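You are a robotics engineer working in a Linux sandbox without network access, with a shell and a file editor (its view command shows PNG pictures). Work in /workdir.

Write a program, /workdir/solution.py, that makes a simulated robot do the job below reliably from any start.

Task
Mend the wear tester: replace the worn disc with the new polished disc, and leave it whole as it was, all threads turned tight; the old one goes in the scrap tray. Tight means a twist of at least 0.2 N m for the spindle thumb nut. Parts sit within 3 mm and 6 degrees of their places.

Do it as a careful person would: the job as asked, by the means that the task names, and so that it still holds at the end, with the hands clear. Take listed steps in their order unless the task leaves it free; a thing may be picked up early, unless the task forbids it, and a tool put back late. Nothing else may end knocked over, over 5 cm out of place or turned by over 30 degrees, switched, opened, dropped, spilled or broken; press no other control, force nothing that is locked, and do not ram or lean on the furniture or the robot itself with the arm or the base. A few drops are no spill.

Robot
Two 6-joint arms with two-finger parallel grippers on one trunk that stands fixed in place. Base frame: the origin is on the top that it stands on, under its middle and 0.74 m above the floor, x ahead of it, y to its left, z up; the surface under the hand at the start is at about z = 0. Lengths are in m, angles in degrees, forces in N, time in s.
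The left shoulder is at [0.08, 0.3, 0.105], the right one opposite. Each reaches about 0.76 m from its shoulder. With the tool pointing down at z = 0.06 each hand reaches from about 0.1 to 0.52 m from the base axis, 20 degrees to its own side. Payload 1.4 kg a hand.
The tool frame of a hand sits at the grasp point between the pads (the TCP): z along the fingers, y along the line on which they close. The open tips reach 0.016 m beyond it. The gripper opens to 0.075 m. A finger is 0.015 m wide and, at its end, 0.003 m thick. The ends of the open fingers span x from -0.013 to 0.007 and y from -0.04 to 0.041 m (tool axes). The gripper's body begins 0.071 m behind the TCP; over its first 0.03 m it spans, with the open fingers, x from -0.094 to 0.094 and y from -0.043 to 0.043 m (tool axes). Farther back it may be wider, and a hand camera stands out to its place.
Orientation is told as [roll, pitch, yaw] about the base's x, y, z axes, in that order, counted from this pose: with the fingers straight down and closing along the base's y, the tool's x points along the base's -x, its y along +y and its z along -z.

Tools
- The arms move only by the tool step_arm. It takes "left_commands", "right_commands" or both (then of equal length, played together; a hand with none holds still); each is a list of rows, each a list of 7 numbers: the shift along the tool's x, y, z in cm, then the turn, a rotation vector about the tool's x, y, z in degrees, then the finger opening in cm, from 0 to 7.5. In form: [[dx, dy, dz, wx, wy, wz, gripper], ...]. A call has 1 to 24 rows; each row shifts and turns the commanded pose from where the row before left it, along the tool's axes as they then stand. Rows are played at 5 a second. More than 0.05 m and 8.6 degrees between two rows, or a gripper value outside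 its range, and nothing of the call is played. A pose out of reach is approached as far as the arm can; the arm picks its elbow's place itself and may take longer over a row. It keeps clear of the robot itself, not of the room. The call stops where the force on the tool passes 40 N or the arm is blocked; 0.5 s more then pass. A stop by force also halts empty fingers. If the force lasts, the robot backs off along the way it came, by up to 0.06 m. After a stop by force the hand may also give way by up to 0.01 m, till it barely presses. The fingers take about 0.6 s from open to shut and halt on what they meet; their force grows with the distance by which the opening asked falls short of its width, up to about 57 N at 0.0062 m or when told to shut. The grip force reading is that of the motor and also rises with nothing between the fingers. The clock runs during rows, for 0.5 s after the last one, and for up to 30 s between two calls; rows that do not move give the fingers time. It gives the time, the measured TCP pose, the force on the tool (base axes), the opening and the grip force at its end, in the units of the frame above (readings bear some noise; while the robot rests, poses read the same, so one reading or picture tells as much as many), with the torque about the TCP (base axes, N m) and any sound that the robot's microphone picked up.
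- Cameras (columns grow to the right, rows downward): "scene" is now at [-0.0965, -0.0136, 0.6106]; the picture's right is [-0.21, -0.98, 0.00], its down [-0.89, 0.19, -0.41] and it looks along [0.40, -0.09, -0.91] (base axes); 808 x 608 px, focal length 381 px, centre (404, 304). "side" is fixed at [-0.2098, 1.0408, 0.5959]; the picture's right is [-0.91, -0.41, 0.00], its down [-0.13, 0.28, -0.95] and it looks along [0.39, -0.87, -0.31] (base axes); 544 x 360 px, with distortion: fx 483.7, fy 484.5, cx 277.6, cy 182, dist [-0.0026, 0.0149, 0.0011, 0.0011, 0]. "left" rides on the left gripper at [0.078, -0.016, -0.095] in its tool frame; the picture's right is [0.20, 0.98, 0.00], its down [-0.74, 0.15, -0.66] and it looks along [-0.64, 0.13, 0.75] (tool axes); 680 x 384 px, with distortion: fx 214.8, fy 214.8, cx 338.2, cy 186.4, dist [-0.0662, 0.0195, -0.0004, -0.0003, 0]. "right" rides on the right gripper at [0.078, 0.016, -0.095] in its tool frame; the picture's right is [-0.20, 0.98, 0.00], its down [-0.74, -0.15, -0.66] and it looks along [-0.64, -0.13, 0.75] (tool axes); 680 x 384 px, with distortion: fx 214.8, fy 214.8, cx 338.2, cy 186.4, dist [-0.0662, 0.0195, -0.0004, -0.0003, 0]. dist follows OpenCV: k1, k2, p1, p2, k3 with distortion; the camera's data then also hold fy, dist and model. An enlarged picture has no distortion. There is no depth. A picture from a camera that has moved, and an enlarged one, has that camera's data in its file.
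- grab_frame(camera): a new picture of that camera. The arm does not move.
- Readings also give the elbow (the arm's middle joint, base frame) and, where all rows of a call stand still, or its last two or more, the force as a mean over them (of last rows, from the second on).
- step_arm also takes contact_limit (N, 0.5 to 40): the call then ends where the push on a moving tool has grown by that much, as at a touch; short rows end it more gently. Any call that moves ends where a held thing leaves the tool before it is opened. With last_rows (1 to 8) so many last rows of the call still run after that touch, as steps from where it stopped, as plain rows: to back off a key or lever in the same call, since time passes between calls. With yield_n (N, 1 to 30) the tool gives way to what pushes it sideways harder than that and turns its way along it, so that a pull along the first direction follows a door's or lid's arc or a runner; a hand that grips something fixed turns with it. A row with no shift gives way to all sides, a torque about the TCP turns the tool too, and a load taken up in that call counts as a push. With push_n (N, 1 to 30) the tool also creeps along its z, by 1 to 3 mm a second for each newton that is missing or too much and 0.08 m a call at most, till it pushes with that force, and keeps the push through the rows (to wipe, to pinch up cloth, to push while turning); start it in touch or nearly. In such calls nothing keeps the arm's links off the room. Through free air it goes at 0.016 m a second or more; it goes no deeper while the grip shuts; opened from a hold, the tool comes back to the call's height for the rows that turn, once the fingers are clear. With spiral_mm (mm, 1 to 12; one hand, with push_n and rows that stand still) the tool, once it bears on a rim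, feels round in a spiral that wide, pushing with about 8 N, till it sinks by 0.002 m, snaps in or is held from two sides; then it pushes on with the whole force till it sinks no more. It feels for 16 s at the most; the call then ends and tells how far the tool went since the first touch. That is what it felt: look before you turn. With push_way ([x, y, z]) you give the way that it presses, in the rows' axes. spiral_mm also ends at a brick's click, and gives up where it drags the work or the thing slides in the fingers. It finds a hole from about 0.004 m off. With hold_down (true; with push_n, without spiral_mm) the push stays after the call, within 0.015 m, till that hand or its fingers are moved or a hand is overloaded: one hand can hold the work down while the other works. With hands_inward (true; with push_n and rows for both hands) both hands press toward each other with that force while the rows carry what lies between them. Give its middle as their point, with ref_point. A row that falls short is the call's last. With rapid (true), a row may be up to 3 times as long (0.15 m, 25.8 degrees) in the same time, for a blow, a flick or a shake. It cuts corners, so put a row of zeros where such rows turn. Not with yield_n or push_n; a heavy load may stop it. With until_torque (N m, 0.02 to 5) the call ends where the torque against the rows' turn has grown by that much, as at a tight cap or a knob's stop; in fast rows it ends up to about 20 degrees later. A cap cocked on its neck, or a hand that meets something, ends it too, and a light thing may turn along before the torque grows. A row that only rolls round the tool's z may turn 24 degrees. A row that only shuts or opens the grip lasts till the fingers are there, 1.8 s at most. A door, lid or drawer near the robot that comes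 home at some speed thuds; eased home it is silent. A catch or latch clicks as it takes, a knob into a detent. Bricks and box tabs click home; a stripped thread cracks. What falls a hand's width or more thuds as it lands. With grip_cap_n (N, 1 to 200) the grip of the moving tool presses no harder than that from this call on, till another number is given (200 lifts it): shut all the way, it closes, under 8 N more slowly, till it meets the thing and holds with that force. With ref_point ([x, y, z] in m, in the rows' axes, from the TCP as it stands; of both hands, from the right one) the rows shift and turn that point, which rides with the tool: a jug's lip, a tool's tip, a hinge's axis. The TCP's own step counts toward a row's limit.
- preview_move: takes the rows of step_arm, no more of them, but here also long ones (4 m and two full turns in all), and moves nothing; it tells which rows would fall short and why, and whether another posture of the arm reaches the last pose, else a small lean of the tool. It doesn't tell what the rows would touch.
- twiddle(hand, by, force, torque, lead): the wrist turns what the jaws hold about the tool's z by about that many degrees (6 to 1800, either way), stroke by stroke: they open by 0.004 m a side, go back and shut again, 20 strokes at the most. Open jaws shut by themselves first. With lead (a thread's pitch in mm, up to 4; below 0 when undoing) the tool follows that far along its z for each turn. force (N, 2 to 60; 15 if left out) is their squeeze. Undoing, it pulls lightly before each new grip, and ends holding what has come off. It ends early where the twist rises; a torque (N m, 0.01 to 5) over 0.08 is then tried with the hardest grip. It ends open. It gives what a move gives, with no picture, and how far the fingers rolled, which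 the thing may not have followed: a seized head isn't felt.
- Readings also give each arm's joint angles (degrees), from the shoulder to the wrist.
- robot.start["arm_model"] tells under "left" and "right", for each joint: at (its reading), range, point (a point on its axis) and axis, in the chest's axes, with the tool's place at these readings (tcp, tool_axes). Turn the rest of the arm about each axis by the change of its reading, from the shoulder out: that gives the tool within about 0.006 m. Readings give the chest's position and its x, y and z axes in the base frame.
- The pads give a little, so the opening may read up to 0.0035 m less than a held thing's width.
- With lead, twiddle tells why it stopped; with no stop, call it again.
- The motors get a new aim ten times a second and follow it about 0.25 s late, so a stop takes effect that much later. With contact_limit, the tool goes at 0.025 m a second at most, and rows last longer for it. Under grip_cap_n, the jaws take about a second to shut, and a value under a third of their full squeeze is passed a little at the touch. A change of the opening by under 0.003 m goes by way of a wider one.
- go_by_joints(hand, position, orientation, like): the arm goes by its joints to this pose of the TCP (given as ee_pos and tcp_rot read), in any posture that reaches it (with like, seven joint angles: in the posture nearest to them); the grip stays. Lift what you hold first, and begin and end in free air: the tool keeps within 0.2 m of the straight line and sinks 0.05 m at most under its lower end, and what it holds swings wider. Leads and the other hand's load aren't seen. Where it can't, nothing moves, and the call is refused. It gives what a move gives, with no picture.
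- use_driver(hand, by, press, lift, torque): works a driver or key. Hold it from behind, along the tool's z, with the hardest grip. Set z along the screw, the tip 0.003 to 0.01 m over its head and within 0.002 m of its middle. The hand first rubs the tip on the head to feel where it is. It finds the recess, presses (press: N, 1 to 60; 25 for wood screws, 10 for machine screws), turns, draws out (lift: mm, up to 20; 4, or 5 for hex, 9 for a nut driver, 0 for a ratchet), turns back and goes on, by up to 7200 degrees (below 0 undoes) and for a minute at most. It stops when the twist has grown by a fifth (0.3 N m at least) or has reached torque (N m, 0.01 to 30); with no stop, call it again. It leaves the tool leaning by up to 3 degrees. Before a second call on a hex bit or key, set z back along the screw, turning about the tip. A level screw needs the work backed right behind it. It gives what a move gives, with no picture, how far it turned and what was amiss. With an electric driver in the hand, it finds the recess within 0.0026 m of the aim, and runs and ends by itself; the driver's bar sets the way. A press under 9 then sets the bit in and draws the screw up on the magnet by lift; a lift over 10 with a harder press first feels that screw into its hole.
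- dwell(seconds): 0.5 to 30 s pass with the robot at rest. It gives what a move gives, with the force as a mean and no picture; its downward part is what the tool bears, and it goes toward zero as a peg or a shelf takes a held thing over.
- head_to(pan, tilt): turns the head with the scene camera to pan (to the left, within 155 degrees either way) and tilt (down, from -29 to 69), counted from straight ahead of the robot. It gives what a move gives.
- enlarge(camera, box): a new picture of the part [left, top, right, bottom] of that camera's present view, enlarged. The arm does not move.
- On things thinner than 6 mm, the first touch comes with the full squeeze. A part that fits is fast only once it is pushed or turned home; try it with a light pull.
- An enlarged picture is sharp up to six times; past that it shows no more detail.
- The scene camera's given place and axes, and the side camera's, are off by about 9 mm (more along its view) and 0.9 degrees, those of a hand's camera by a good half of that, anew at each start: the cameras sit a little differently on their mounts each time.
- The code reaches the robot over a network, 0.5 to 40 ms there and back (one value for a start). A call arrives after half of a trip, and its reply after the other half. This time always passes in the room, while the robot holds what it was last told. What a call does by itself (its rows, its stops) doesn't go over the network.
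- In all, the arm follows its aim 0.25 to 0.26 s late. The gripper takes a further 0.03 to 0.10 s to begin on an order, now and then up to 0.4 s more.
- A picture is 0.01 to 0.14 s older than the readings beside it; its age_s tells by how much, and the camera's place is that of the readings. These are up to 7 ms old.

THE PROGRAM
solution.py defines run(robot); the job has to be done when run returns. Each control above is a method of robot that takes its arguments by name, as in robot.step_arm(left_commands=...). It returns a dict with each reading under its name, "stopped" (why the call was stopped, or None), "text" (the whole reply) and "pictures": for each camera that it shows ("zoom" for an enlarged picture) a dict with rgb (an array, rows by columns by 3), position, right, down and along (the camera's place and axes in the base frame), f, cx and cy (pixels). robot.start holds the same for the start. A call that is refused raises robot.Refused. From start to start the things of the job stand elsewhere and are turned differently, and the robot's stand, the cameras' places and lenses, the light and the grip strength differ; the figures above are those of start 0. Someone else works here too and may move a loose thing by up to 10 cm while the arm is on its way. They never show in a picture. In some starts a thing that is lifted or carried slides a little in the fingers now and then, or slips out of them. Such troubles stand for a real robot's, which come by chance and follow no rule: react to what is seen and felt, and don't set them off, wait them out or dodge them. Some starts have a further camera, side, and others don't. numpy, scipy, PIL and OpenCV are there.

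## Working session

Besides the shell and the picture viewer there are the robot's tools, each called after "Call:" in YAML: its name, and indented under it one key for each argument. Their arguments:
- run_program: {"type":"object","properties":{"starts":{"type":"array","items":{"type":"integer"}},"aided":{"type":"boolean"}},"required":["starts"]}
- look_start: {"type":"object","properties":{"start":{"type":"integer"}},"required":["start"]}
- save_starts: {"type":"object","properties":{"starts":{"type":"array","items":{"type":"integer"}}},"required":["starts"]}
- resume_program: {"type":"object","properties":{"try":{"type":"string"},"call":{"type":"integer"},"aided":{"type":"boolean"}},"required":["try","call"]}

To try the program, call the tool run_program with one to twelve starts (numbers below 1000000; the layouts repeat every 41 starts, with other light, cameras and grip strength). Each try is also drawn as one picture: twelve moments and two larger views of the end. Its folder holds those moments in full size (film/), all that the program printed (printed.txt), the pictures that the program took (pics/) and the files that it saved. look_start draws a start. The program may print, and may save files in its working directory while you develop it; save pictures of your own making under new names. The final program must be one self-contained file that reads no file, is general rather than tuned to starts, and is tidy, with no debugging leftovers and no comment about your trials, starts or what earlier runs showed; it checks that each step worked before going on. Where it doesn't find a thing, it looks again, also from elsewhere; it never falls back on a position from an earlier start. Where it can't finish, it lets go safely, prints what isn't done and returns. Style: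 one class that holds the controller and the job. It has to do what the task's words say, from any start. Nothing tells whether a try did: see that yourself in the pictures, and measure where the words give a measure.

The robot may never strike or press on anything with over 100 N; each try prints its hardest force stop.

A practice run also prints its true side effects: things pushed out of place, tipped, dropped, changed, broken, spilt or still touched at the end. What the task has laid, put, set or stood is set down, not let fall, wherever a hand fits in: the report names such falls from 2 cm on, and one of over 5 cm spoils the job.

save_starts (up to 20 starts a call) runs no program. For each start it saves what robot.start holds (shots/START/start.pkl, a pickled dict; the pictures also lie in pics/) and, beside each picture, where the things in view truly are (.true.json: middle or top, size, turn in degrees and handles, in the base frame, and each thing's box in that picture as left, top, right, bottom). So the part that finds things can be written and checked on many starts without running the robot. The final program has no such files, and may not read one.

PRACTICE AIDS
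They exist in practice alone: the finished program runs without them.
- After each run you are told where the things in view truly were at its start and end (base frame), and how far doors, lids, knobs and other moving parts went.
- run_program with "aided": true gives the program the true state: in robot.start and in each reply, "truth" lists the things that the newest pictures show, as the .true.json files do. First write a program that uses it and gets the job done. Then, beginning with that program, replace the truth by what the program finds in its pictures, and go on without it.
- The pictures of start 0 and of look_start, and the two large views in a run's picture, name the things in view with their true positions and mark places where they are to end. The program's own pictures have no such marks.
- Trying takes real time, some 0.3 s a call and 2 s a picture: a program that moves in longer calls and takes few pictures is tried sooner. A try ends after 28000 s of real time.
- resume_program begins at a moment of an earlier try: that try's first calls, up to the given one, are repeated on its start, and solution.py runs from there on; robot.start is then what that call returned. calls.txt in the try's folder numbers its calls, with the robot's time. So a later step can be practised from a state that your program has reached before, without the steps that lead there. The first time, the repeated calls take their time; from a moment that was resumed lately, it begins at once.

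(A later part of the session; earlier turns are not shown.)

```bash
cd /workdir/dev; sed -n 1,420p p7_job.py
```

```text
# ---------------------------------------------------------------- the job

class WearTesterRepair:
    """Strips the tester, swaps its disc and builds it up again.

    Poses are kept in the base frame as the scene camera sees it. Each hand's readings are corrected
    by what its own camera shows. A step that goes wrong raises RuntimeError and is tried again.
    """

    def __init__(self, robot):
        self.robot = robot
        self.right, self.left = self.hands = [self.make_hand(name) for name in ('right', 'left')]
        self.active = self.right
        self.pin_known, self.tight = False, True
        self.nut_rise, self.misses = 0.0, 0
        self.first_pictures = []
        self.scene_error = np.eye(4)
        self.places = {name: ('lost', np.eye(4)) for name in THINGS}
        self.places.update({name: (support, seat(name, support)) for name, support in AS_FOUND.items()})
        self.table = np.zeros(GRID.shape[:2])
        self.stray = np.ones(GRID.shape[:2])
        self.note(robot.start)
        for hand in self.hands:
            hand.aim = hand.read

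    def make_hand(self, name):
        start = self.robot.start
        return NS(name=name, arm=arm_geometry(start['arm_model'][name], np.array(start['chest position'])),
                  side=1 if name == 'left' else -1, lens=start['pictures'][name], mount=nominal_mount(name), offset=np.zeros(3), skew=np.eye(4),
                  calibrated=False, errors={}, trim=np.zeros(6), opening=WIDE_OPEN, holds=None, width=0.0)

    def other(self, hand):
        return self.left if hand is self.right else self.right

    def nearest_hand(self, T):
        return min(self.hands, key=lambda hand: distance_from(hand.arm, T))

    # ------------------------------------------------------------ readings and moves

    def note(self, reply):
        for hand in self.hands:
            if hand.name + '_ee_pos' in reply:
                hand.read = shift(*reply[hand.name + '_ee_pos'])
                hand.read[:3, :3] = Rotation.from_euler('xyz', reply[hand.name + '_tcp_rot'], degrees=True).as_matrix()
                hand.read = hand.read @ FINGERS_DOWN
                hand.gap = reply[hand.name + '_finger_gap']
                hand.twist = reply[hand.name + '_ft_torque'][2]
        return reply

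    def skew_at(self, hand, T):
        plane = turn(z=polar(hand.arm, T)[0])
        return plane @ hand.skew @ inv(plane)

    def pose(self, hand):
        """Where the tool truly is."""
        return at(self.skew_at(hand, hand.read) @ hand.read, hand.read[:3, 3] + hand.offset)

    def as_read(self, hand, T):
        """What the readings say when the tool truly is at T."""
        T = at(T, T[:3, 3] - hand.offset)
        return at(inv(self.skew_at(hand, T)) @ T, T[:3, 3])

    def learn_pose(self, hand, T):
        """Notes that the tool truly is at T, and remembers the readings' error hereabouts."""
        plane = turn(z=polar(hand.arm, hand.read)[0])
        hand.offset = T[:3, 3] - hand.read[:3, 3]
        hand.skew = at(inv(plane) @ T @ inv(hand.read) @ plane, 0)
        hand.errors = {xy: error for xy, error in hand.errors.items() if np.linalg.norm(T[:2, 3] - xy) > 0.08}
        hand.errors[tuple(T[:2, 3])] = hand.offset, hand.skew

    def expect_error(self, hand, T):
        """Takes on the readings' error that was seen nearest to T."""
        if hand.errors:
            hand.offset, hand.skew = hand.errors[min(hand.errors, key=lambda xy: np.linalg.norm(T[:2, 3] - xy))]

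    def play(self, hand, rows, **options):
        """Plays rows; after a stop the robot's aim is where the tool stands."""
        self.active = hand
        for first in range(0, len(rows), 24):
            reply = self.note(self.robot.step_arm(**{hand.name + '_commands': rows[first:first + 24]}, **options))
            if reply['stopped'] or any('out of reach' in key for key in reply):
                hand.aim, hand.trim = hand.read, np.zeros(6)
                return False
        return True

    def follow(self, hand, aims, pace=8 * MM, rest=1, **options):
        """Takes the robot's aim through these poses by at most pace a row; tells whether it got to the end."""
        rows, swing = [], min(pace * 6, (20 if options.get('rapid') else 8) * DEG)
        opening = 0.0 if hand.holds else hand.opening * 100
        for aim in aims:
            d = difference(aim, hand.aim)
            count = int(max(np.linalg.norm(d[:3]) / pace, np.linalg.norm(d[3:]) / swing)) + 1
            poses = [blend(hand.aim, aim, k / count) for k in range(count + 1)]
            for A, B in zip(poses, poses[1:]):
                step = inv(A) @ B
                rows.append([*step[:3, 3] * 100, *rotvec(step) / DEG, opening])
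            hand.aim = aim
        rows += [[0] * 6 + [opening]] * rest
        ended = self.play(hand, [[float(v) for v in row] for row in rows], **options)
        self.check_hold(hand)
        return ended

    def drive(self, hand, goals, pace=8 * MM, rest=1, **options):
        """Like follow, but for true poses of the tool."""
        return self.follow(hand, [nudged(self.as_read(hand, goal), hand.trim) for goal in goals], pace, rest, **options)

    def move(self, hand, goals, pace=8 * MM, **options):
        if not self.drive(hand, goals, pace, **options):
            raise RuntimeError(f'the {hand.name} arm was stopped on its way')

    def descend(self, hand, goal, tolerance=1 * MM, tries=3, height_counts=True):
        """Comes down on the goal and takes up the joints' lag, at the last with a hop."""
        lags = []
        for attempt in range(tries):
            lags.append(np.clip(difference(hand.aim, hand.read), -MOST_LAG, MOST_LAG))
            hand.trim = lags[-1] if attempt < 2 else np.r_[(lags[1] + lags[-1])[:2] / 2, lags[1][2:]]
            self.move(hand, [raised(goal, 10 * MM)] * (attempt > 1) + [goal], 6 * MM)
            miss = difference(goal, self.pose(hand))
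            if np.linalg.norm(miss * (1, 1, 0.7 if height_counts else 0.2, 0.05, 0.05, 0.05)) < tolerance:
                break
            if np.linalg.norm(miss[3:]) < 0.6 * DEG:
                goal = at(self.pose(hand), goal[:3, 3])
        return miss

    def set_fingers(self, hand, opening):
        hand.opening = min(opening, WIDE_OPEN)
        self.follow(hand, [], rest=3)

    def grip(self, hand, name, width):
        self.set_fingers(hand, 0.0)
        hand.width = width
        if abs(hand.gap - width + 0.5 * MM) > 4 * MM:
            self.lose(name)

    def check_hold(self, hand):
        if hand.holds and hand.gap < hand.width / 2:
            name, hand.holds = hand.holds, None
            self.lose(name, 'slipped out of the fingers')

    # ------------------------------------------------------------ what is where

    def root(self, name):
        """The thing that stands on the table and bears this one (or a hand, or 'lost')."""
        support = self.places[name][0]
        return name if support == 'table' else self.root(support) if support in THINGS else support

    def where(self, name):
        support, local = self.places[name]
        if support in THINGS:
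            return self.where(support) @ local
        holder = [hand for hand in self.hands if hand.name == support]
        return self.pose(holder[0]) @ local if holder else local

    def lose(self, name, how='is not where it was'):
        if name == 'bridge' == self.places['pin'][0]:
            self.places['pin'] = ('lost', self.where('pin'))
        self.places[name] = ('lost', self.where(name))
        raise RuntimeError(f'the {name} {how}')

    def astray(self, name):
        """Whether a thing lies about otherwise than upright on the table."""
        support, T = self.places[name]
        return support == 'table' and (tilt_of(T) > 1 or T[2, 3] > 10 * MM)

    def bodies(self, root):
        return [(THINGS[name].solids, self.where(name)) for name in self.places if self.root(name) == root]

    def standing(self, but=None):
        """All bodies on the table, but those of one root."""
        return [body for name, (support, _) in self.places.items() if support == 'table' and name != but
                for body in self.bodies(name)]

    def ground(self, name):
        """All that a loose thing can lie on."""
        return self.standing(name) + [TABLE]

    def assign(self, name, support, local):
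        self.places[name] = (support, local)
        if name == 'bridge' and self.places['pin'][0] == 'bridge':
            drop = PIN_DROP.get(support, PIN_DROP['hand'])
            self.places['pin'] = ('bridge', shift(BUSH, 0, -drop) @ turn(z=yaw_of(self.places['pin'][1])))

    @contextmanager
    def supposing(self, name, support, local):
        """For the time being, takes a part to be there."""
        last = self.places[name]
        self.assign(name, support, local)
        try:
            yield
        finally:
            self.assign(name, *last)

    def extent(self, name):
        """How far a part, with what it bears and what goes through it, reaches below and above its foot."""
        bodies = [(THINGS[name].solids, np.eye(4))]
        bodies += [(THINGS[other].solids, local) for other, (support, local) in self.places.items() if support == name]
        heights = corners_of(bodies)[:, 2]
        return max(-heights.min(), 0.0), max(heights.max(), engagement(name, self.places[name][0]))

    def gripper(self, hand):
        return finger_solids(hand.gap) + GRIPPER_BODY, self.pose(hand)

    def links(self, hand, read):
        """The arm as segments with their radii."""
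        joints = [hand.arm.base, *posture(hand.arm, read).joints]
        return list(zip(joints, joints[1:], (0.05, 0.055, 0.05, 0.045)))

    # ------------------------------------------------------------ looking

    def picture(self, camera, box=None):
        if box is None:
            return self.robot.grab_frame(camera=camera)['pictures'][camera]
        return self.robot.enlarge(camera=camera, box=box)['pictures']['zoom']

    def scene_view(self, box=None):
        view = make_view(self.picture('scene', box))
        view.pose = self.scene_error @ view.pose
        return view

    def hand_view(self, hand, points=None):
        """A picture by the hand's camera, enlarged on these points."""
        lens = make_view(hand.lens, self.pose(hand) @ hand.mount)
        return make_view(self.picture(hand.name, None if points is None else zoom_box(lens, points)), lens.pose)

    def fit(self, view, bodies, others, pivot, sigma, search, spacing, enough=0.0):
        return fit_shapes(view, bodies, others, pivot, np.array(sigma), search, spacing, enough)

    def calibrate(self, hand):
        """Finds how the camera sits on the hand from the outline of the open fingers."""
        fingers = self.gripper(hand)
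        outline = np.vstack([line for solid in fingers[0] for line in solid.lines])
        view = self.hand_view(hand, padded(carry(fingers[1], outline), 8 * MM))
        found = self.fit(view, [(fingers[0] + BACKDROP, fingers[1])], [], fingers[1], [0.004] * 3 + [0.006] * 3,
                         0.012, 1.5 * MM, GOOD_FIT)
        hand.calibrated = found.share > 0.68
        if hand.calibrated:
            hand.mount = inv(fingers[1]) @ inv(found.motion) @ fingers[1] @ hand.mount

    def introduce(self, hand):
        """Before a hand's first work: ties its readings to the scene by a look at the tester from afar."""
        if hand.errors:
            return
        bearing = polar(hand.arm, self.where('tester'))[0]
        if not hand.calibrated:
            self.set_fingers(hand, WIDE_OPEN)
            self.calibrate(hand)
        for aside in (0, -25, 25):
            if not hand.calibrated:
                self.look_out(hand, bearing + aside)
                self.calibrate(hand)
        if not hand.calibrated:
            raise RuntimeError(f'the {hand.name} camera does not show its fingers')
        self.look_out(hand, bearing)
        if not any(self.look_at(hand, 'tester', search) for search in (0.03, 0.06, 0.1)):
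            self.lose('tester')

    def hidden(self, view, bodies, margin=12 * MM):
        """Pixels of a view that the robot or these bodies cover."""
        clouds = [padded(carry(T, solid.corners), margin) for solids, T in bodies for solid in solids]
        clouds += [padded(np.array([POLE[0], 0.3 * UP]), 1.2 * POLE[2])]
        for hand in self.hands:
            solids, T = self.gripper(hand)
            clouds += [padded(carry(T, solid.corners), 5 * MM) for solid in solids]
            if np.linalg.norm(view.pose[:3, 3] - T[:3, 3]) > 0.15:
                clouds += [padded(np.array([a, b]), 1.2 * radius) for a, b, radius in self.links(hand, hand.read)]
                clouds += [corners_of([(CAMERA_BODY, T)] + self.bodies(hand.name))]
        return outline_mask(view, clouds)

    def survey(self):
        """Notes where the table is bare and where things other than the job's stand; gives the picture."""
        view = self.scene_view()
        colours, seen = top_view(view, self.hidden(view, self.standing()), 0.0)
        bare = cv2.medianBlur(likeness(colours, GREEN).astype(np.float32), 3) > 0.3
        self.table[seen] = np.where(bare, 1, -1)[seen]
        self.map_strays()
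        self.overview = NS(**{**vars(view), 'rgb': None})
        return view.rgb

    def map_strays(self):
        stray = cv2.morphologyEx((self.table < 0).astype(np.uint8), cv2.MORPH_OPEN, np.ones((5, 5))) > 0
        self.stray = (distance_transform_edt(~stray) - distance_transform_edt(stray)) * CELL

    def enter(self, name, T):
        """Notes a thing that was found; the table that it hides no longer counts as taken by a stray."""
        self.assign(name, 'table', T)
        covered = outline_mask(self.overview, [padded(corners_of(self.bodies(name)), 12 * MM)])
        self.table[(sample(covered, project(self.overview, GRID)) > 0) & (self.table < 0)] = 0
        self.map_strays()

    def view_by(self, hand, points=None):
        """A picture by a hand's camera, or the scene's if there is no hand, enlarged on these points."""
        if hand:
            return self.hand_view(hand, points)
        return self.scene_view(None if points is None else zoom_box(self.overview, points))

    def spot(self, name, hand=None):
        """Looks for a thing that stands upright anywhere on the table."""
        wide, others = self.view_by(hand), self.obstacles(None)
        hidden = self.hidden(wide, self.standing())
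        with self.supposing(name, 'table', np.eye(4)):
            shape = self.bodies(name)

        def fit_at(view, T, sigma, search, enough=0.0):
            bodies = [(solids, T @ local) for solids, local in shape]
            found = self.fit(view, bodies + [TABLE], others, T, sigma, search, 2.5 * MM, enough)
            return found, found.motion @ T

        guesses = [fit_at(wide, T, [0.02, 0.02, 0.008, 0.01, 0.01, 0.12], 0.02)
                   for T in likely_places(wide, hidden, THINGS[name], 4)]
        guesses = [(found.merit, T) for found, T in guesses if abs(found.d[2]) < 0.035]
        if not guesses:
            return False
        T = max(guesses, key=lambda guess: guess[0])[1]
        view = self.view_by(hand, padded(carry(T, corners_of(shape)), 0.025))
        found, T = fit_at(view, T, [0.01] * 3 + [0.02, 0.02, 0.05], 0.01, GOOD_FIT)
        if found.share < 0.55 or found.count < 25:
            return False
        if name == 'tester':
            self.right.errors, self.left.errors = {}, {}
        if name == 'tester' and not hand:
            self.scene_error = upright(T, 0) @ inv(T) @ self.scene_error
        else:
            T = at(T, back_project(view, project(view, T[:3, 3]), 0.0)[0])
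        self.enter(name, upright(T, 0))
        return True

    def identify(self, name, view, guesses, sigma, search, pivot=None, least=0.45):
        """A part's pose by the best fit from these guesses that finds the least share of its edges, or None.
        A part is rather taken to rest on a face."""
        part, best = THINGS[name], (0.0, None)
        others = [body for body in self.obstacles(None) if body[0] is not part.solids] + [TABLE]
        for T in guesses:
            slack = 3 if pivot is None and (part is BRIDGE or nearest_rest(part, T) is None) else 1
            found = self.fit(view, [(part.solids, T)], others, shift(*middle(part, T)) if pivot is None else pivot,
                             np.multiply(sigma, (1, 1, 1, slack, slack, 1)), search, part.spacing)
            T = found.motion @ T
            if found.share > least and found.count > 20:
                match = colour_match(view, (part.solids, T), others)
                score = found.evidence * (0.05 + min(match, 0.3)) * (0.8 if nearest_rest(part, T) is None else 1.0)
                if score > best[0] and (name != 'pin' or pivot is not None or match > 0.3):
                    best = score, T
        return best[1]

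    def may_lie_at(self, T):
        """Whether a place is within reach and not within a large stray, which may bear pictures of the parts."""
        near = np.linalg.norm(GRID[..., :2] - T[:2, 3], axis=-1) < 0.05
        return T[0, 3] > -0.12 and distance_from(self.nearest_hand(T).arm, T) < 0.6 and self.stray[near].min(initial=0) > -0.05

    def search(self, name, hand=None):
        """Looks for a part that may lie anyhow and anywhere, and makes sure of it from close by."""
        part, wide, last, ground = THINGS[name], self.view_by(hand), self.places[name], self.ground(name)
        alike = ['tray'] if part is BRIDGE else THINGS if hand and name.endswith('disc') else AS_FOUND
        hidden = self.hidden(wide, [(THINGS[other].solids, self.where(other)) for other in alike
                                    if self.root(other) in THINGS], (15 if part is BRIDGE else 2) * MM)
        sigma = [0.008, 0.008, 0.015 if part is BRIDGE else 0.002, 0.05, 0.05, 0.25]
        candidates = (list(bridge_poses(wide, pixel, hidden, ground) if part is BRIDGE
                           else round_poses(wide, pixel, part, ground))
                      for pixel in sightings(wide, [] if hand else self.first_pictures, hidden, part, last[1][:3, 3]))
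        for guesses in islice((guesses for guesses in candidates if guesses and self.may_lie_at(guesses[0])), 4):
            view = self.view_by(hand, padded(corners_of([(part.solids, T) for T in guesses]), 0.025))
            T = self.identify(name, view, guesses, sigma, 0.014, least=0.5 if name == 'pin' else 0.6)
            if T is not None:
                with self.supposing(name, 'table', settled(part, T, ground)):
                    T = self.examine(name)
                if T is not None:
                    self.enter(name, T)
                    return True
                if hand:
                    break
        return False

    def look_over(self, name):
        """Brings the camera of a hand close over a part, where little hides it; gives that hand."""
        part, T = THINGS[name], self.where(name)
        hand = self.right if np.all(polar(self.right.arm, T)[:2] < (75, 0.5)) else self.nearest_hand(T)
        self.make_way(hand)
        hand.opening = WIDE_OPEN
        bearing, radius, height = polar(hand.arm, shift(*middle(part, T)))[:3] + (0, 0, 0.05 * (part is BRIDGE))
        points, cloud, posts = carry(T, surface_points(part.solids, 8 * MM)), self.cloud(hand), []
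        for roll, rise, inward in product((0, -50, 50, -100, 100), (0.07, 0.09, 0.11, 0.14, 0.18), (0, 0.04, 0.08)):
            post = from_polar(hand.arm, [bearing, max(radius - inward, 0.17), height + rise, 0, 0, roll])
            post = self.reachable(hand, post)
            known, stray, ease = self.clearance(hand, post, cloud, self.obstacles(hand))
            camera, screens = make_view(hand.lens, post @ hand.mount), [(finger_solids(WIDE_OPEN), post)]
            seen = np.mean((cast(self.obstacles(hand, name) + screens, camera.pose[:3, 3], points)[0] > 1)
                           & in_picture(camera, project(camera, points), 70))
            merit = 5 * seen - (rise + inward / 2) / 0.05 - abs(roll) / 100 - 30 * (self.room(hand, post) < 3)
            posts.append((merit + min(known, 0.02) / 0.002 + min(stray, 0.01) / 0.02 + ease, post))
        self.hover(hand, max(posts, key=lambda post: post[0])[1])
        return hand

    def examine(self, name):
        """Takes a close look at a loose part; gives the pose in which it lies, or None if it isn't there."""
        part, hand = THINGS[name], self.look_over(name)
        self.look_beside(hand, name, WIDE)
        T = self.where(name)
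        frame = at(T if part is BRIDGE else np.eye(4), middle(part, T))
        guesses = [T] + [frame @ way for way in lies(part)]
        view = self.hand_view(hand, padded(corners_of([(part.solids, T) for T in guesses]), 0.02))
        seen = self.identify(name, view, guesses, [0.01, 0.01, 0.015 if part is BRIDGE else 0.004, 0.05, 0.05, 0.25],
                             0.022)
        if seen is None or lowest(part.solids, seen) < -0.03:
            return None
        T = settled(part, seen, self.ground(name))
        self.learn_pose(hand, raised(self.pose(hand), (middle(part, T) - middle(part, seen))[2]))
        return T

    def spot_on_seat(self, name):
        """Looks by a hand's camera whether a lost part sits on one of its seats, or is perched above it."""
        for support in (support for part, support in SEATS if part == name and self.root(support) in THINGS):
            home, free = seat(name, support), engagement(name, support)
            with self.supposing(name, support, raised(home, free * (name != 'pin'))):
                hand = self.look_over(name)
            if not self.look_at(hand, support, WIDE, [(THINGS[name].solids, self.where(support) @ home)]):
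                continue
            rises = np.arange(-8 * MM, free, 2 * MM) if name == 'pin' else [self.nut_rise * (name == 'nut'), free]
            if self.sits(hand, name, support, [raised(home, rise) for rise in rises]):
                return True
```

```bash
cd /workdir/dev; cat p6_table.py p1_math.py
```

```text
# ---------------------------------------------------------------- the table seen from above

CELL = 4 * MM
GRID = np.stack(np.meshgrid(np.arange(-0.2, 0.8, CELL), np.arange(-0.9, 0.8, CELL), [0.0], indexing='ij'), -1)[:, :, 0]


def cell_values(field, points):
    index = np.clip(((points[..., :2] - GRID[0, 0, :2]) / CELL).round().astype(int), 0, np.array(field.shape) - 1)
    return field[index[..., 0], index[..., 1]]


def likeness(colours, colour):
    """1 for this colour in brighter or dimmer light, toward 0 for others. A strong colour may be paled by glare."""
    def nearness(shade):
        ratio = np.log((colours + 20.0) / (shade + 20.0))
        light = ratio.mean(-1)
        tolerance = 0.085 if colour is GREEN else 0.13 + 0.15 * np.ptp(np.log(shade))
        return np.exp(-np.sum((ratio - light[..., None]) ** 2, -1) / tolerance ** 2 - (light / 0.7) ** 2)

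    return np.max([nearness(np.add(colour, glare)) for glare in np.arange(0, 0.5 * np.ptp(colour), 30)], 0)


def colour_match(view, body, others):
    """How well the picture shows the body's colours, from 0 to 1: the least of its coloured solids in sight."""
    (solids, T), eye, matches = body, view.pose[:3, 3], [1.0]
    for solid in (solid for solid in solids if not np.isnan(solid.colour[0])):
        points = surface_points([solid], 4 * MM)
        points = carry(T, points + 0.3 * (points.mean(0) - points))
        pixels = project(view, points)
        seen = in_picture(view, pixels) & (cast([([solid], T)], eye, points)[0] <= cast([body] + others, eye, points)[0])
        matches.append((likeness(sample(view.rgb, pixels)[seen], solid.colour).sum() + 0.01 * len(seen))
                       / (seen.sum() + 0.1 * len(seen)))
    return min(matches)


def outline_mask(view, clouds):
    """The pixels covered by the convex hulls of these point clouds."""
    mask = np.zeros(view.size[::-1], np.uint8)
    for cloud in clouds:
        cloud = cloud[(cloud - view.pose[:3, 3]) @ view.pose[:3, 2] > 0.01]
        if len(cloud):
            pixels = np.clip(project(view, cloud), -3000, 3000).round().astype(np.int32)
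            cv2.fillConvexPoly(mask, cv2.convexHull(pixels), 1)
    return mask


def in_sight(view, hidden, height):
    """For each cell of a level plane, its pixel and whether the view shows it."""
    pixels = project(view, GRID + height * UP)
    ahead = (GRID - view.pose[:3, 3]) @ view.pose[:3, 2] > 0.05
    return pixels, ahead & in_picture(view, pixels) & (sample(hidden, pixels) == 0)


def white_balance(view, hidden):
    """The gains that give the table its own green."""
    pixels, seen = in_sight(view, hidden, 0.0)
    near = seen & (np.abs(GRID[..., 0] - 0.2) < 0.2) & (np.abs(GRID[..., 1] + 0.1) < 0.4)
    return GREEN / np.median(sample(view.rgb, pixels)[near], axis=0) if near.any() else np.ones(3)


def top_view(view, hidden, height):
    """The colours on a level plane, cell by cell, and which cells are in sight."""
    pixels, seen = in_sight(view, hidden, height)
    return sample(view.rgb, pixels) * white_balance(view, hidden), seen


def likely_places(view, hidden, thing, count):
    """Poses on the table where something of this thing's colour and outline stands free."""
    colours, seen = top_view(view, hidden, thing.height / 2)
    bare = likeness(colours, GREEN)
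    inside = np.where(seen, (likeness(colours, thing.colour) + 1 - bare) / 2, 0.35).astype(np.float32)
    around = np.where(seen, bare, 0.5).astype(np.float32)
    centre, half = thing.outline.reshape(2, 2).mean(1), np.ptp(thing.outline.reshape(2, 2), axis=1) / 2
    rim = 4 * MM + min(thing.height, 0.05) / 3
    n = int((np.linalg.norm(half) + 2 * rim + 0.02) / CELL)
    offsets = np.stack(np.meshgrid(*[np.arange(-n, n + 1) * CELL] * 2, indexing='ij'), -1)
    yaws, scores = np.arange(0, min(thing.symmetry, 180) or 1, 7.5), []
    for yaw in yaws:
        local = offsets @ turn(z=yaw)[:2, :2]
        out = (np.abs(local) - half).max(-1) if thing.symmetry else np.linalg.norm(local, axis=-1) - half[0]
        core, ring = (out < 0).astype(np.float32), ((out > rim) & (out < rim + 14 * MM)).astype(np.float32)
        freedom = np.maximum(cv2.filter2D(around, -1, ring / ring.sum()), 0)
        scores.append(cv2.filter2D(inside, -1, core / core.sum()) * freedom ** 0.7)
    score = np.max(scores, 0)
    peaks = np.argwhere((score == maximum_filter(score, 11)) & (score > max(0.3, 0.7 * score.max())))
    places = []
    for i, j in sorted(peaks, key=lambda peak: -score[tuple(peak)])[:count]:
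        yaw = yaws[np.argmax([s[i, j] for s in scores])]
        places += [shift(*GRID[i, j]) @ turn(z=yaw + flip) @ shift(*-centre)
                   for flip in ((0, 180) if thing.symmetry == 360 else (0,))]
    return places


def zoom_box(view, points, most=5.0):
    """A box of the picture's own shape around these points."""
    pixels = np.clip(project(view, points), 0, view.size)
    scale = np.clip((np.ptp(pixels, axis=0) / view.size).max(), 1 / most, 1.0)
    corner = np.clip((pixels.min(0) + pixels.max(0) - scale * view.size) / 2, 0, (1 - scale) * view.size)
    return [int(round(v)) for v in (*corner, *(corner + scale * view.size))]


def padded(points, margin):
    return np.vstack([points + sign * margin * axis for axis in np.eye(3) for sign in (-1, 1)])


def sightings(view, earlier, hidden, part, near):
    """Pixels where something of this part's size and colour shows, the likeliest first. It has to be absent
    from the earlier pictures or, with none, to differ from the table."""
    def soft(rgb):
        return np.log(cv2.GaussianBlur(rgb, (0, 0), 1.0) + 20)

    colours = view.rgb * white_balance(view, hidden)
    novelty = 1 - likeness(colours, GREEN)
    if earlier:
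        changes = [soft(view.rgb) - soft(rgb) for rgb in earlier]
        novelty = np.min([np.linalg.norm(d - 0.7 * d.mean(-1, keepdims=True), axis=-1) for d in changes], 0) / 0.2
    shiny = np.isnan(part.solids[0].colour[0])
    score = np.minimum(novelty, 1) * (hidden == 0) * (0.1 + shiny + likeness(colours, part.colour))
    length, width = magnification(view, near) * 2 * part.outline[[1, 3]]
    score = cv2.GaussianBlur(score.astype(np.float32), (0, 0), 0.3 * width)
    peaks = np.argwhere((score == maximum_filter(score, int(length))) & (score > 0.2 * score.max()))
    far = np.linalg.norm((back_project(view, peaks[:, ::-1], 0.02) - near)[:, :2], axis=1)
    return peaks[np.argsort(-score[tuple(peaks.T)] / (1 + (far / 0.25) ** 2)), ::-1].astype(float)


def round_poses(view, pixel, part, ground):
    """The poses in which a round part that shows at this pixel is borne by one of the ground bodies."""
    for way in lies(part):
        for level in LEVELS:
            centre = back_project(view, pixel, level - lowest(part.solids, way))[0]
            if bears(ground, centre, level):
                yield shift(*centre) @ way


def bridge_poses(view, pixel, hidden, ground):
    """The poses, level or sloping, in which the bridge touches the ground bodies and fills the red patch at this
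    pixel. On the table, one of its ends may be hidden."""
    red = (likeness(view.rgb * white_balance(view, hidden), RED) > 0.3) & (hidden == 0)
    size = int(0.03 * magnification(view, back_project(view, pixel, 0.05))) | 1
    patches = cv2.connectedComponents(cv2.dilate(red.astype(np.uint8), np.ones((size, size))))[1]
    patch = np.argwhere(red & (patches == patches[int(pixel[1]), int(pixel[0])]))[:, ::-1]
    if len(patch) < 30:
        return
    points = back_project(view, patch, 0.05)
    along = points @ np.linalg.eigh(np.cov(points.T))[1][:, -1]
    ends = [patch[side > np.percentile(side, 99.5) - 8 * MM].mean(0) for side in (along, -along)]
    for a, b in product(*[[back_project(view, end, height)[0] for height in (0.01, 0.05, 0.1)] for end in ends]):
        (x, y, z), length = b - a, np.linalg.norm(b - a)
        frame = shift(*(a + b) / 2) @ turn(z=np.arctan2(y, x) / DEG) @ turn(y=-np.arcsin(z / length) / DEG)
        gap = distance_to_bodies(np.linspace(a, b, 20), ground).min()
        lack = 2 * BRIDGE.outline[1] - 0.01 - length
        if -0.015 < gap < 0.025 and -0.025 < lack < (0.1 if a[2] + b[2] < 0.03 else 0.02):
            slides = (0,) if lack < 0.02 else (-lack / 2, lack / 2)
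            yield from (frame @ shift(slide) @ way for slide in slides for way in lies(BRIDGE))
from contextlib import contextmanager
from functools import lru_cache
from itertools import islice, product
from types import SimpleNamespace as NS

import cv2
import numpy as np
from scipy.ndimage import distance_transform_edt, gaussian_filter1d, maximum_filter
from scipy.spatial import ConvexHull
from scipy.spatial.transform import Rotation

MM = 1e-3
DEG = np.pi / 180
UP = np.array([0.0, 0.0, 1.0])
FINGERS_DOWN = np.diag([-1.0, 1.0, -1.0, 1.0])


# ---------------------------------------------------------------- poses (4 x 4 matrices)

def shift(x=0.0, y=0.0, z=0.0):
    T = np.eye(4)
    T[:3, 3] = x, y, z
    return T


def turn(x=0.0, y=0.0, z=0.0):
    """Pose from a rotation vector in degrees."""
    return motion([0, 0, 0, x * DEG, y * DEG, z * DEG])


def motion(d):
    """Pose from a shift (m) and a rotation vector (rad)."""
    T = shift(*d[:3])
    T[:3, :3] = cv2.Rodrigues(np.array(d[3:], float))[0]
    return T


def rotvec(T):
    return Rotation.from_matrix(T[:3, :3]).as_rotvec()


def inv(T):
    out = np.eye(4)
    out[:3, :3] = T[:3, :3].T
    out[:3, 3] = -T[:3, :3].T @ T[:3, 3]
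    return out


def carry(T, points):
    return np.asarray(points) @ T[:3, :3].T + T[:3, 3]


def at(T, position):
    """The orientation of T at another position."""
    out = T.copy()
    out[:3, 3] = position
    return out


def raised(T, height):
    return shift(z=height) @ T


def unit(v):
    return v / np.maximum(np.linalg.norm(v, axis=-1, keepdims=True), 1e-12)


def wrap(angle, period=360.0):
    return (angle + period / 2) % period - period / 2


def yaw_of(T):
    return np.arctan2(T[1, 0], T[0, 0]) / DEG


def tilt_of(T):
    return np.arccos(np.clip(T[2, 2], -1, 1)) / DEG


def upright(T, height):
    """T stood upright at this height."""
    return shift(T[0, 3], T[1, 3], height) @ turn(z=yaw_of(T))


def difference(A, B):
    """The shift and rotation vector, in base axes, that lead from B to A."""
    return np.r_[A[:3, 3] - B[:3, 3], rotvec(A @ inv(B))]


def exceeds(A, B, limits):
    """Whether two poses differ by more than a distance or an angle."""
    return np.any(np.linalg.norm(difference(A, B).reshape(2, 3), axis=1) > limits)


def nudged(T, d):
    return at(motion(d) @ T, T[:3, 3] + d[:3])


def blend(A, B, s):
    """The pose a share s of the way from A to B."""
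    T = A @ motion(np.r_[0, 0, 0, s * rotvec(inv(A) @ B)])
    return at(T, A[:3, 3] + s * (B[:3, 3] - A[:3, 3]))
```

```bash
cd /workdir/dev; sed -n 420,760p p7_job.py
```

```text
                return True
        return False

    def find(self, name):
        """Looks for a thing; where it doesn't show, with the arms elsewhere and by the right hand's camera."""
        if name in AS_FOUND:
            self.free_hands()
            if self.spot_on_seat(name):
                return
        look = self.search if name in AS_FOUND else self.spot
        if look(name):
            return
        self.stand_aside(self.left)
        for bearing in (-45, 45, 0, 80, -80, 20, -20):
            self.look_out(self.right, bearing)
            if look(name) or look(name, self.right):
                return
        if name == 'stand' == self.places['new disc'][0]:
            self.lose('new disc')
        raise LookupError(f'the {name} is nowhere to be seen')

    def look_out(self, hand, bearing):
        self.hover(hand, from_polar(hand.arm, [bearing, 0.2, 0.21, -20, 0, 0]))

    def look_beside(self, hand, name, search):
        """For a part that lies loose on the tester: corrects the hand's pose by the tester."""
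        if self.places[name][0] == 'table' and middle(THINGS[name], self.where(name))[2] > 0.035:
            self.look_at(hand, 'tester', search)

    def look_at(self, hand, name, search=NARROW, cover=()):
        """Corrects the hand's pose, and the place of a thing on the table, by the hand's camera; tells whether
        the thing was seen. It may be off by search, and hidden in part by the bodies of cover."""
        self.look_beside(hand, name, search)
        root = self.root(name)
        bodies, T, thing = self.bodies(root), self.where(root), THINGS[root]
        view = self.hand_view(hand, padded(corners_of(bodies), search + 0.002))
        others = self.standing(root) + [self.gripper(hand), *self.bodies(hand.name), *cover]
        pivot = at(turn(z=yaw_of(T)), middle(thing, T) + thing.height / 2 * UP)

        def within(search):
            sigma = [0.01, 0.01, 0.004, 0.02, 0.02, 0.06] if root in AS_FOUND else [search / 3] * 3 + [0.05] * 3
            if search == NARROW:
                sigma = [0.003, 0.003, 0.002, 0.012, 0.012, 0.02]
            if self.astray(root):
                sigma[3:] = 0.05, 0.05, 0.08
            enough = 0.9 if root == 'bridge' else GOOD_FIT  # its long edges also fit when it is shifted along them
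            return self.fit(view, bodies + [TABLE], others, pivot, sigma, search, thing.spacing,
                            enough * (search > NARROW))

        found = within(search)
        if search == NARROW and found.share < 0.6:
            found = max(found, within(WIDE), key=lambda fit: fit.share + 0.1 * (fit is found))
        if found.share < (0.5 if search == NARROW else 0.54) or found.count < 25:
            return False
        seen = found.motion @ T
        if root != 'tester':
            T = settled(thing, seen, self.ground(root)) if self.astray(root) else upright(seen, T[2, 3])
        elif hand.errors and exceeds(upright(seen, 0), T, MOST_JUMP):
            self.lose('tester')
        pose = T @ inv(seen) @ self.pose(hand)
        if exceeds(pose, hand.read, MOST_ERROR):
            return False
        self.places[root] = ('table', T)
        self.learn_pose(hand, pose)
        return True

    def sits(self, hand, name, support, seats):
        """Whether the hand's camera sees a part at one of these places on a support; notes at which. Of the pin it
        also notes how it leans in its bush."""
        part, base, pivot = THINGS[name], self.where(support), None
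        guesses = [base @ local for local in seats]
        sigma, search = [0.0007, 0.0007, 0.001, 0.01, 0.01, 0.005], 0.0
        if support == 'tray':
            sigma, search = [0.015, 0.015, 0.002, 0.02, 0.02, 0.01], 0.03
        if name == 'pin':
            sigma, search, pivot = [0.0002, 0.0002, 0.0002, 0.02, 0.02, 0.2], 0.005, base @ shift(BUSH, 0, 12 * MM)
        view = self.hand_view(hand, padded(corners_of([(part.solids, T) for T in guesses]), search + 0.006))
        seen = self.identify(name, view, guesses, sigma, search, pivot)
        if seen is None:
            return False
        seen = inv(base) @ seen
        local = min(seats, key=lambda local: abs(local[2, 3] - seen[2, 3]))
        if search == 0 and (abs(local[2, 3] - seen[2, 3]) > 5 * MM or tilt_of(seen) > 5):
            return False
        self.assign(name, support, seen if name == 'pin' else local)
        self.pin_known = name == 'pin'
        return True

    def check_seat(self, hand, name):
        """Makes sure that a part sits where it was put."""
        support, local = self.places[name]
        if not self.sits(hand, name, support, [local]):
            self.lose(name)
        if name == 'bridge' and self.places['pin'][0] == 'bridge':
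            self.check_seat(hand, 'pin')

    def look_at_load(self, hand):
        """Corrects how the held part sits in the fingers."""
        name = hand.holds
        T = self.where(name)
        bodies = [(THINGS[name].solids, T)]
        others = [body for body in self.bodies(hand.name) if body[0] is not THINGS[name].solids]
        view = self.hand_view(hand, padded(corners_of(bodies), 0.008))
        pivot = self.pose(hand)
        found = self.fit(view, bodies, others + self.standing() + [self.gripper(hand), TABLE], pivot,
                         [0.002, 0.0007, 0.002, 0.01, 0.04, 0.01], 0.005, 1.2 * MM)
        if found.share > 0.45 and found.count > 20:
            self.places[name] = (hand.name, inv(pivot) @ found.motion @ T)

    # ------------------------------------------------------------ planning

    def room(self, hand, T):
        return posture(hand.arm, self.as_read(hand, T)).room

    def reachable(self, hand, T, room=3.5, most=45):
        """T, leaning outward (by most degrees at most) and then less to the side, so that it is within reach."""
        q = polar(hand.arm, T)
        choices = (from_polar(hand.arm, q - (0, 0, 0, lean, ease * q[4], 0))
                   for ease in (0, 0.3, 0.6, 1) for lean in np.arange(0, most, 1.5))
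        return next((choice for choice in choices if self.room(hand, choice) > room), T)

    def cloud(self, hand):
        """Points all over the hand and its load, in the tool frame."""
        return np.vstack([hand_cloud(round(hand.gap if hand.holds else max(hand.gap, hand.opening), 2))]
                         + [carry(inv(self.pose(hand)) @ T, surface_points(solids, 0.012))
                            for solids, T in self.bodies(hand.name)])

    def clearance(self, hand, T, cloud, bodies):
        """For a cloud on the tool at T: its and the forearm's distance to known things, its distance to strays,
        and its ease, which falls below zero as it nears the arm's own base."""
        points, own = carry(T, cloud), self.links(hand, self.as_read(hand, T))
        other = self.other(hand)
        forearm = np.linspace(*own[2][:2], 6) + hand.offset
        both = np.vstack([forearm, points])
        distances = [distance_to_segment(both, a, b) - radius - 0.025 for a, b, radius in self.links(other, other.read)]
        distances += [distance_to_segment(both, *POLE[:2]) - POLE[2], distance_to_bodies(both, bodies), both[:, 2]]
        nearest = np.min(distances, 0)
        inner = min(distance_to_segment(points, a, b).min() - radius for a, b, radius in own[:2] + [hand.arm.foot])
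        return (min(nearest[:6].min() - own[2][2], nearest[6:].min()), cell_values(self.stray, points).min(),
                -(min(inner - 0.025, 0) / 0.013) ** 2)

    def obstacles(self, hand, but=None):
        bodies = [(THINGS[name].solids, self.where(name)) for name in self.places
                  if but not in (name, self.places[name][0]) and self.root(name) in THINGS]
        return bodies + [self.gripper(other) for other in self.hands if other is not hand]

    def best_stance(self, hand, name, place, grip, spins, rise):
        """The best of the turns about a part's axis for the tool to work there and rise: (merit, tool pose)."""
        cloud = hand_cloud(min(THINGS[name].width + 2 * FINGER_ROOM, WIDE_OPEN))
        cloud, bodies = cloud[cloud[:, 2] < -12 * MM], self.obstacles(hand, name)
        best = (-np.inf, None)
        for spin in spins:
            T = place @ turn(z=spin) @ grip
            room = min(self.room(hand, T), self.room(hand, raised(T, rise)))
            merit = 0.3 * min(room, 12) - (polar(hand.arm, T)[5] / 80) ** 2
            if merit + 5 > best[0]:
                known, stray, ease = self.clearance(hand, T, cloud, bodies)
                merit += min(known, 0.02) / 0.005 + min(stray, 0.02) / 0.02 + ease - 20 * (room < 1 or known < 3 * MM)
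                best = max(best, (merit, T), key=lambda stance: stance[0])
        return best

    def stance_on(self, hand, name, target, grip):
        return self.best_stance(hand, name, self.where(target) @ seat(name, target), grip,
                                [0] if name == 'bridge' else range(0, 360, 10), engagement(name, target) + 0.008)

    def plan_grasp(self, name, target, hands):
        """The hand, and the tool's pose on a part, that suit both where it stands and where it is to go."""
        part, support, place, plans = THINGS[name], self.places[name][0], self.where(name), []
        tips = part.tips if support in THINGS else max(part.tips, 0.8 * MM)
        for hand, (rank, lean), flip in product(hands, enumerate(part.leans), (0, 180) if part is BRIDGE else (0,)):
            grip = grip_on(part, lean, tips)
            if part is BRIDGE:  # the pin has to rise between the gripper's body and its camera
                grip = shift(BUSH) @ turn(z=flip) @ shift(0.02 + 0.09 * np.tan(lean * DEG)) @ grip
            merit, T = self.best_stance(hand, name, place, grip, range(0, 360, part.symmetry or 10),
                                        engagement(name, support) + 0.008)
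            if target != 'table':
                merit = min(merit, self.stance_on(hand, name, target, grip)[0])
            plans.append(NS(merit=merit - 0.15 * rank + 2 * (hand is hands[0]), hand=hand, grasp=inv(place) @ T,
                            width=part.width, way=place[:3, 2], out=UP))
        return max(plans, key=lambda plan: plan.merit)

    def plan_rescue(self, name):
        """A grasp on a part that lies awkwardly; best one by which it can be stood upright."""
        part, T = THINGS[name], self.where(name)
        own = carry(T, surface_points(part.solids, 8 * MM))
        best = NS(merit=-np.inf)
        for hand, (tool, width) in product(self.hands, grips_around(part, T)):
            way = -tool[:3, 2]
            out = unit(np.maximum(T[:3, 2], (-1, -1, 0))) if self.places[name][0] == 'bridge' else way
            path = [shift(*step) @ tool for step in (0 * way, 0.02 * way, 0.04 * way, 0.06 * way, 0.07 * out)]
            room = min(self.room(hand, pose) for pose in path)
            if room < 1:
                continue
            down = resting_grip(part, inv(tool) @ T)
            awkward = tilt_of(inv(T) @ tool @ FINGERS_DOWN) / 5 if name == 'pin' else down.rest / 18
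            merit = (0.3 * min(room, 10) - 2 * (hand is self.left) - abs(down.tilt - down.rest) / 10 - awkward
                     - (polar(hand.arm, tool)[5] / 100) ** 2 + way[2])
            if merit + 7 < best.merit:
                continue
            bodies, cloud = self.obstacles(hand, name), hand_cloud(min(width + 2 * FINGER_ROOM, WIDE_OPEN))
            known, stray, ease = np.min([self.clearance(hand, raised(pose, 4 * MM), cloud, bodies) for pose in path], 0)
            scrape = min(distance_to_bodies(own + out * back, bodies).min() for back in (0.01, 0.02, 0.04))
            merit += (min(known, 4 * MM) + min(scrape, 0)) / MM - 10 * (known < MM) + min(stray, 0.02) / 0.007 + ease
            if merit > best.merit:
                best = NS(merit=merit, hand=hand, grasp=inv(T) @ tool, width=width, way=way, out=out)
        return best

    def plan(self, name, target):
        """How to take a part for its way to the target or, where that can't be, for setting it down more handily."""
        if name == 'pin' or (tilt_of(self.where(name)) > 45 if name == 'bridge' else self.astray(name)):
            return self.plan_rescue(name)
        plan = self.plan_grasp(name, target, [self.left, self.right] if target == 'tray' else [self.right])
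        if plan.merit < -5 and self.places[name][0] == 'table':
            plan = self.plan_grasp(name, 'table', self.hands) if name == 'bridge' else self.plan_rescue(name)
            plan.merit -= 10
        return plan

    def parking(self, hand, name, down):
        """A tool pose that sets the held part down on bare table, clear of everything and handy for taking it again."""
        part, held = THINGS[name], self.places[name]
        home = self.where('tray' if AS_LEFT[name] == 'tray' else 'tester')
        taker = self.nearest_hand(home) if AS_LEFT[name] == 'tray' else self.right
        under = distance_to_bodies((GRID + 0.003 * UP).reshape(-1, 3), self.standing()).reshape(self.table.shape)
        free = distance_transform_edt((self.table > 0) & (under > 0.005)) * CELL
        grip = turn(z=-yaw_of(down.tool @ FINGERS_DOWN)) @ down.tool
        lying = settled(part, tipped(part, grip @ held[1], down.rest), [TABLE])
        shape = carry(lying, surface_points(part.solids, 0.01))
        usual = hand is taker and down.tilt == 0 and tilt_of(grip) > 152 and part is not BRIDGE
        stances = []
        for roll in (0, -30, 30) if usual else range(-150, 181, 30):
            spots = []
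            for bearing, radius in product(np.arange(-110, 111, 5), np.arange(0.19, 0.39, 0.015)):
                place = shift(*taker.arm.base) @ turn(z=bearing) @ shift(radius) @ turn(z=roll)
                margin = cell_values(free, carry(place, shape)).min()
                far = np.linalg.norm(place[:2, 3] - home[:2, 3])
                if margin > 0.012 and distance_from(hand.arm, place) < 0.5:
                    spots.append((min(margin, 0.055) / 0.012 - far / 0.25 - abs(radius - 0.27) / 0.15, place))
            tried = [(merit + self.best_stance(hand, name, raised(place, 5 * MM), grip, [0], 0.03)[0], place)
                     for merit, place in sorted(spots, key=lambda spot: -spot[0])[:40]]
            if tried:
                merit, place = max(tried, key=lambda stance: stance[0])
                if down.rest or part is BRIDGE or hand is not taker:
                    with self.supposing(name, 'table', place @ lying):
                        merit += 2 * max(self.plan(name, AS_LEFT[name]).merit, -15)
                stances.append((merit, place @ grip))
        if not stances:
            raise RuntimeError(f'there is no free place for the {name}')
        return max(stances, key=lambda stance: stance[0])[1]

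    def travel(self, hand, goal):
        """Goes to a pose in free air by the lowest and shortest way that is clear and within reach."""
        cloud, bodies = self.cloud(hand), self.obstacles(hand)

        def margins(poses):
            return np.array([(*self.clearance(hand, T, cloud, bodies), self.room(hand, T)) for T in poses])

        wanted = np.minimum(margins([self.pose(hand), goal]).min(0), (0.025, 0.015, 0, 3))
        start, end = polar(hand.arm, self.pose(hand)), polar(hand.arm, goal)
        (_, far, top), best = np.maximum(start, end)[:3], (-np.inf, None)
        for inward, lift in product(np.arange(0, max(far - 0.13, 0.01), 0.05), LIFTS):
            cost = (abs(lift) + inward) / 0.1
            if -cost < best[0]:
                continue
            corners = np.array([start] * 3 + [end] * 3)
            corners[1:5, 2] = min(top + lift, max(top, 0.25))
            corners[2:4, 1] = np.minimum(corners[2:4, 1], max(far - inward, 0.18))
            path = [self.reachable(hand, from_polar(hand.arm, q)) for a, b in zip(corners, corners[1:])
                    for q in np.linspace(a, b, int(np.ceil(np.linalg.norm((b - a) / WAYPOINT))) + 1)[1:]] or [goal]
            gaps = margins(path)
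            cost += np.sum(np.maximum(wanted - gaps.min(0), 0) / (2 * MM, 8 * MM, 1, 0.5))
            cost += np.sum(np.maximum((0.02, 0) - gaps[:, :2], 0) / (0.015, 0.05))
            best = max(best, (-cost, path), key=lambda way: way[0])
        hand.trim = np.zeros(6)
        self.move(hand, best[1], 0.03)

    # ------------------------------------------------------------ handling parts

    def hover(self, hand, goal):
        self.expect_error(hand, goal)
        self.travel(hand, self.reachable(hand, goal))

    def hover_over(self, hand, name, goal):
        """Brings the tool to a pose over a thing and makes sure that the thing is there."""
        self.hover(hand, goal)
        if not self.look_at(hand, name, WIDE):
            self.lose(self.root(name))

    def approach(self, name, plan):
        """Brings the open fingers to just short of a part."""
        hand = plan.hand

        def goal(back):
            return shift(*plan.way * back) @ self.where(name) @ plan.grasp

        tips = carry(goal(0), FINGERTIP)
        above = ((corners_of([(THINGS[name].solids, self.where(name))]) - tips) @ plan.way).max()
        top = above + self.extent(name)[1] - THINGS[name].height
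        threaded = (name, self.places[name][0]) == ('nut', 'tester')
        hand.opening = NUT_OPENING if threaded else min(plan.width + 2 * FINGER_ROOM, WIDE_OPEN)
        self.hover_over(hand, name, goal(top + 0.025))
        self.descend(hand, self.reachable(hand, goal(min(above + 0.006, 0.022))), tries=1)

    def pick(self, name, plan):
        hand, support = plan.hand, self.places[name][0]
        threaded = (name, support) == ('nut', 'tester')
        self.approach(name, plan)
        free = not threaded or self.nut_rise >= THREAD
        if free:
            self.look_at(hand, name)
            self.descend(hand, self.where(name) @ plan.grasp, 1.2 * MM)
            self.grip(hand, name, plan.width)
            held = centred(THINGS[name], inv(self.pose(hand)) @ self.where(name), inv(plan.grasp))
        if threaded and not (free and self.comes_up(hand, self.nut_level())):
            self.unscrew(hand, self.where(name) @ plan.grasp)
            held = inv(plan.grasp)
        rise = 0.03 if self.astray(name) else engagement(name, support) + 0.008
        if name == 'bridge' == self.places['pin'][0] and tilt_of(self.where(name)) > 45:
            self.places['pin'], rise = ('lost', self.where('pin')), 0.07  # head down, the pin slides out
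        self.assign(name, hand.name, held)
        hand.holds = name
        clear = shift(*plan.out * rise) @ self.pose(hand)
        self.move(hand, [clear, self.reachable(hand, shift(*plan.out * (0.018 + self.extent(name)[0])) @ clear)], 6 * MM)
        self.look_at_load(hand)

    def touch_down(self, hand, goal):
        """Lowers the load toward the goal until it no longer follows, then eases off; gives its height over the goal."""
        high = self.pose(hand)[2, 3] - goal[2, 3]
        for _ in range(8):
            before, aim = high, max(high - PRESS, min(high, 0) - PRESS / 2)
            self.move(hand, [raised(goal, aim)], 4 * MM)
            high = self.pose(hand)[2, 3] - goal[2, 3]
            if before - high < 2 * MM or (high < 2.5 * MM and high - aim > 5 * MM):
                break
        self.move(hand, [raised(goal, high - 2 * MM)], rest=0)
        return high

    def release(self, hand, name, support, local):
        """Opens the fingers and takes them up past the part; a tool that leans far first draws back."""
        hand.holds = None
        self.assign(name, support, local)
        self.set_fingers(hand, hand.width + 2 * FINGER_ROOM)
```

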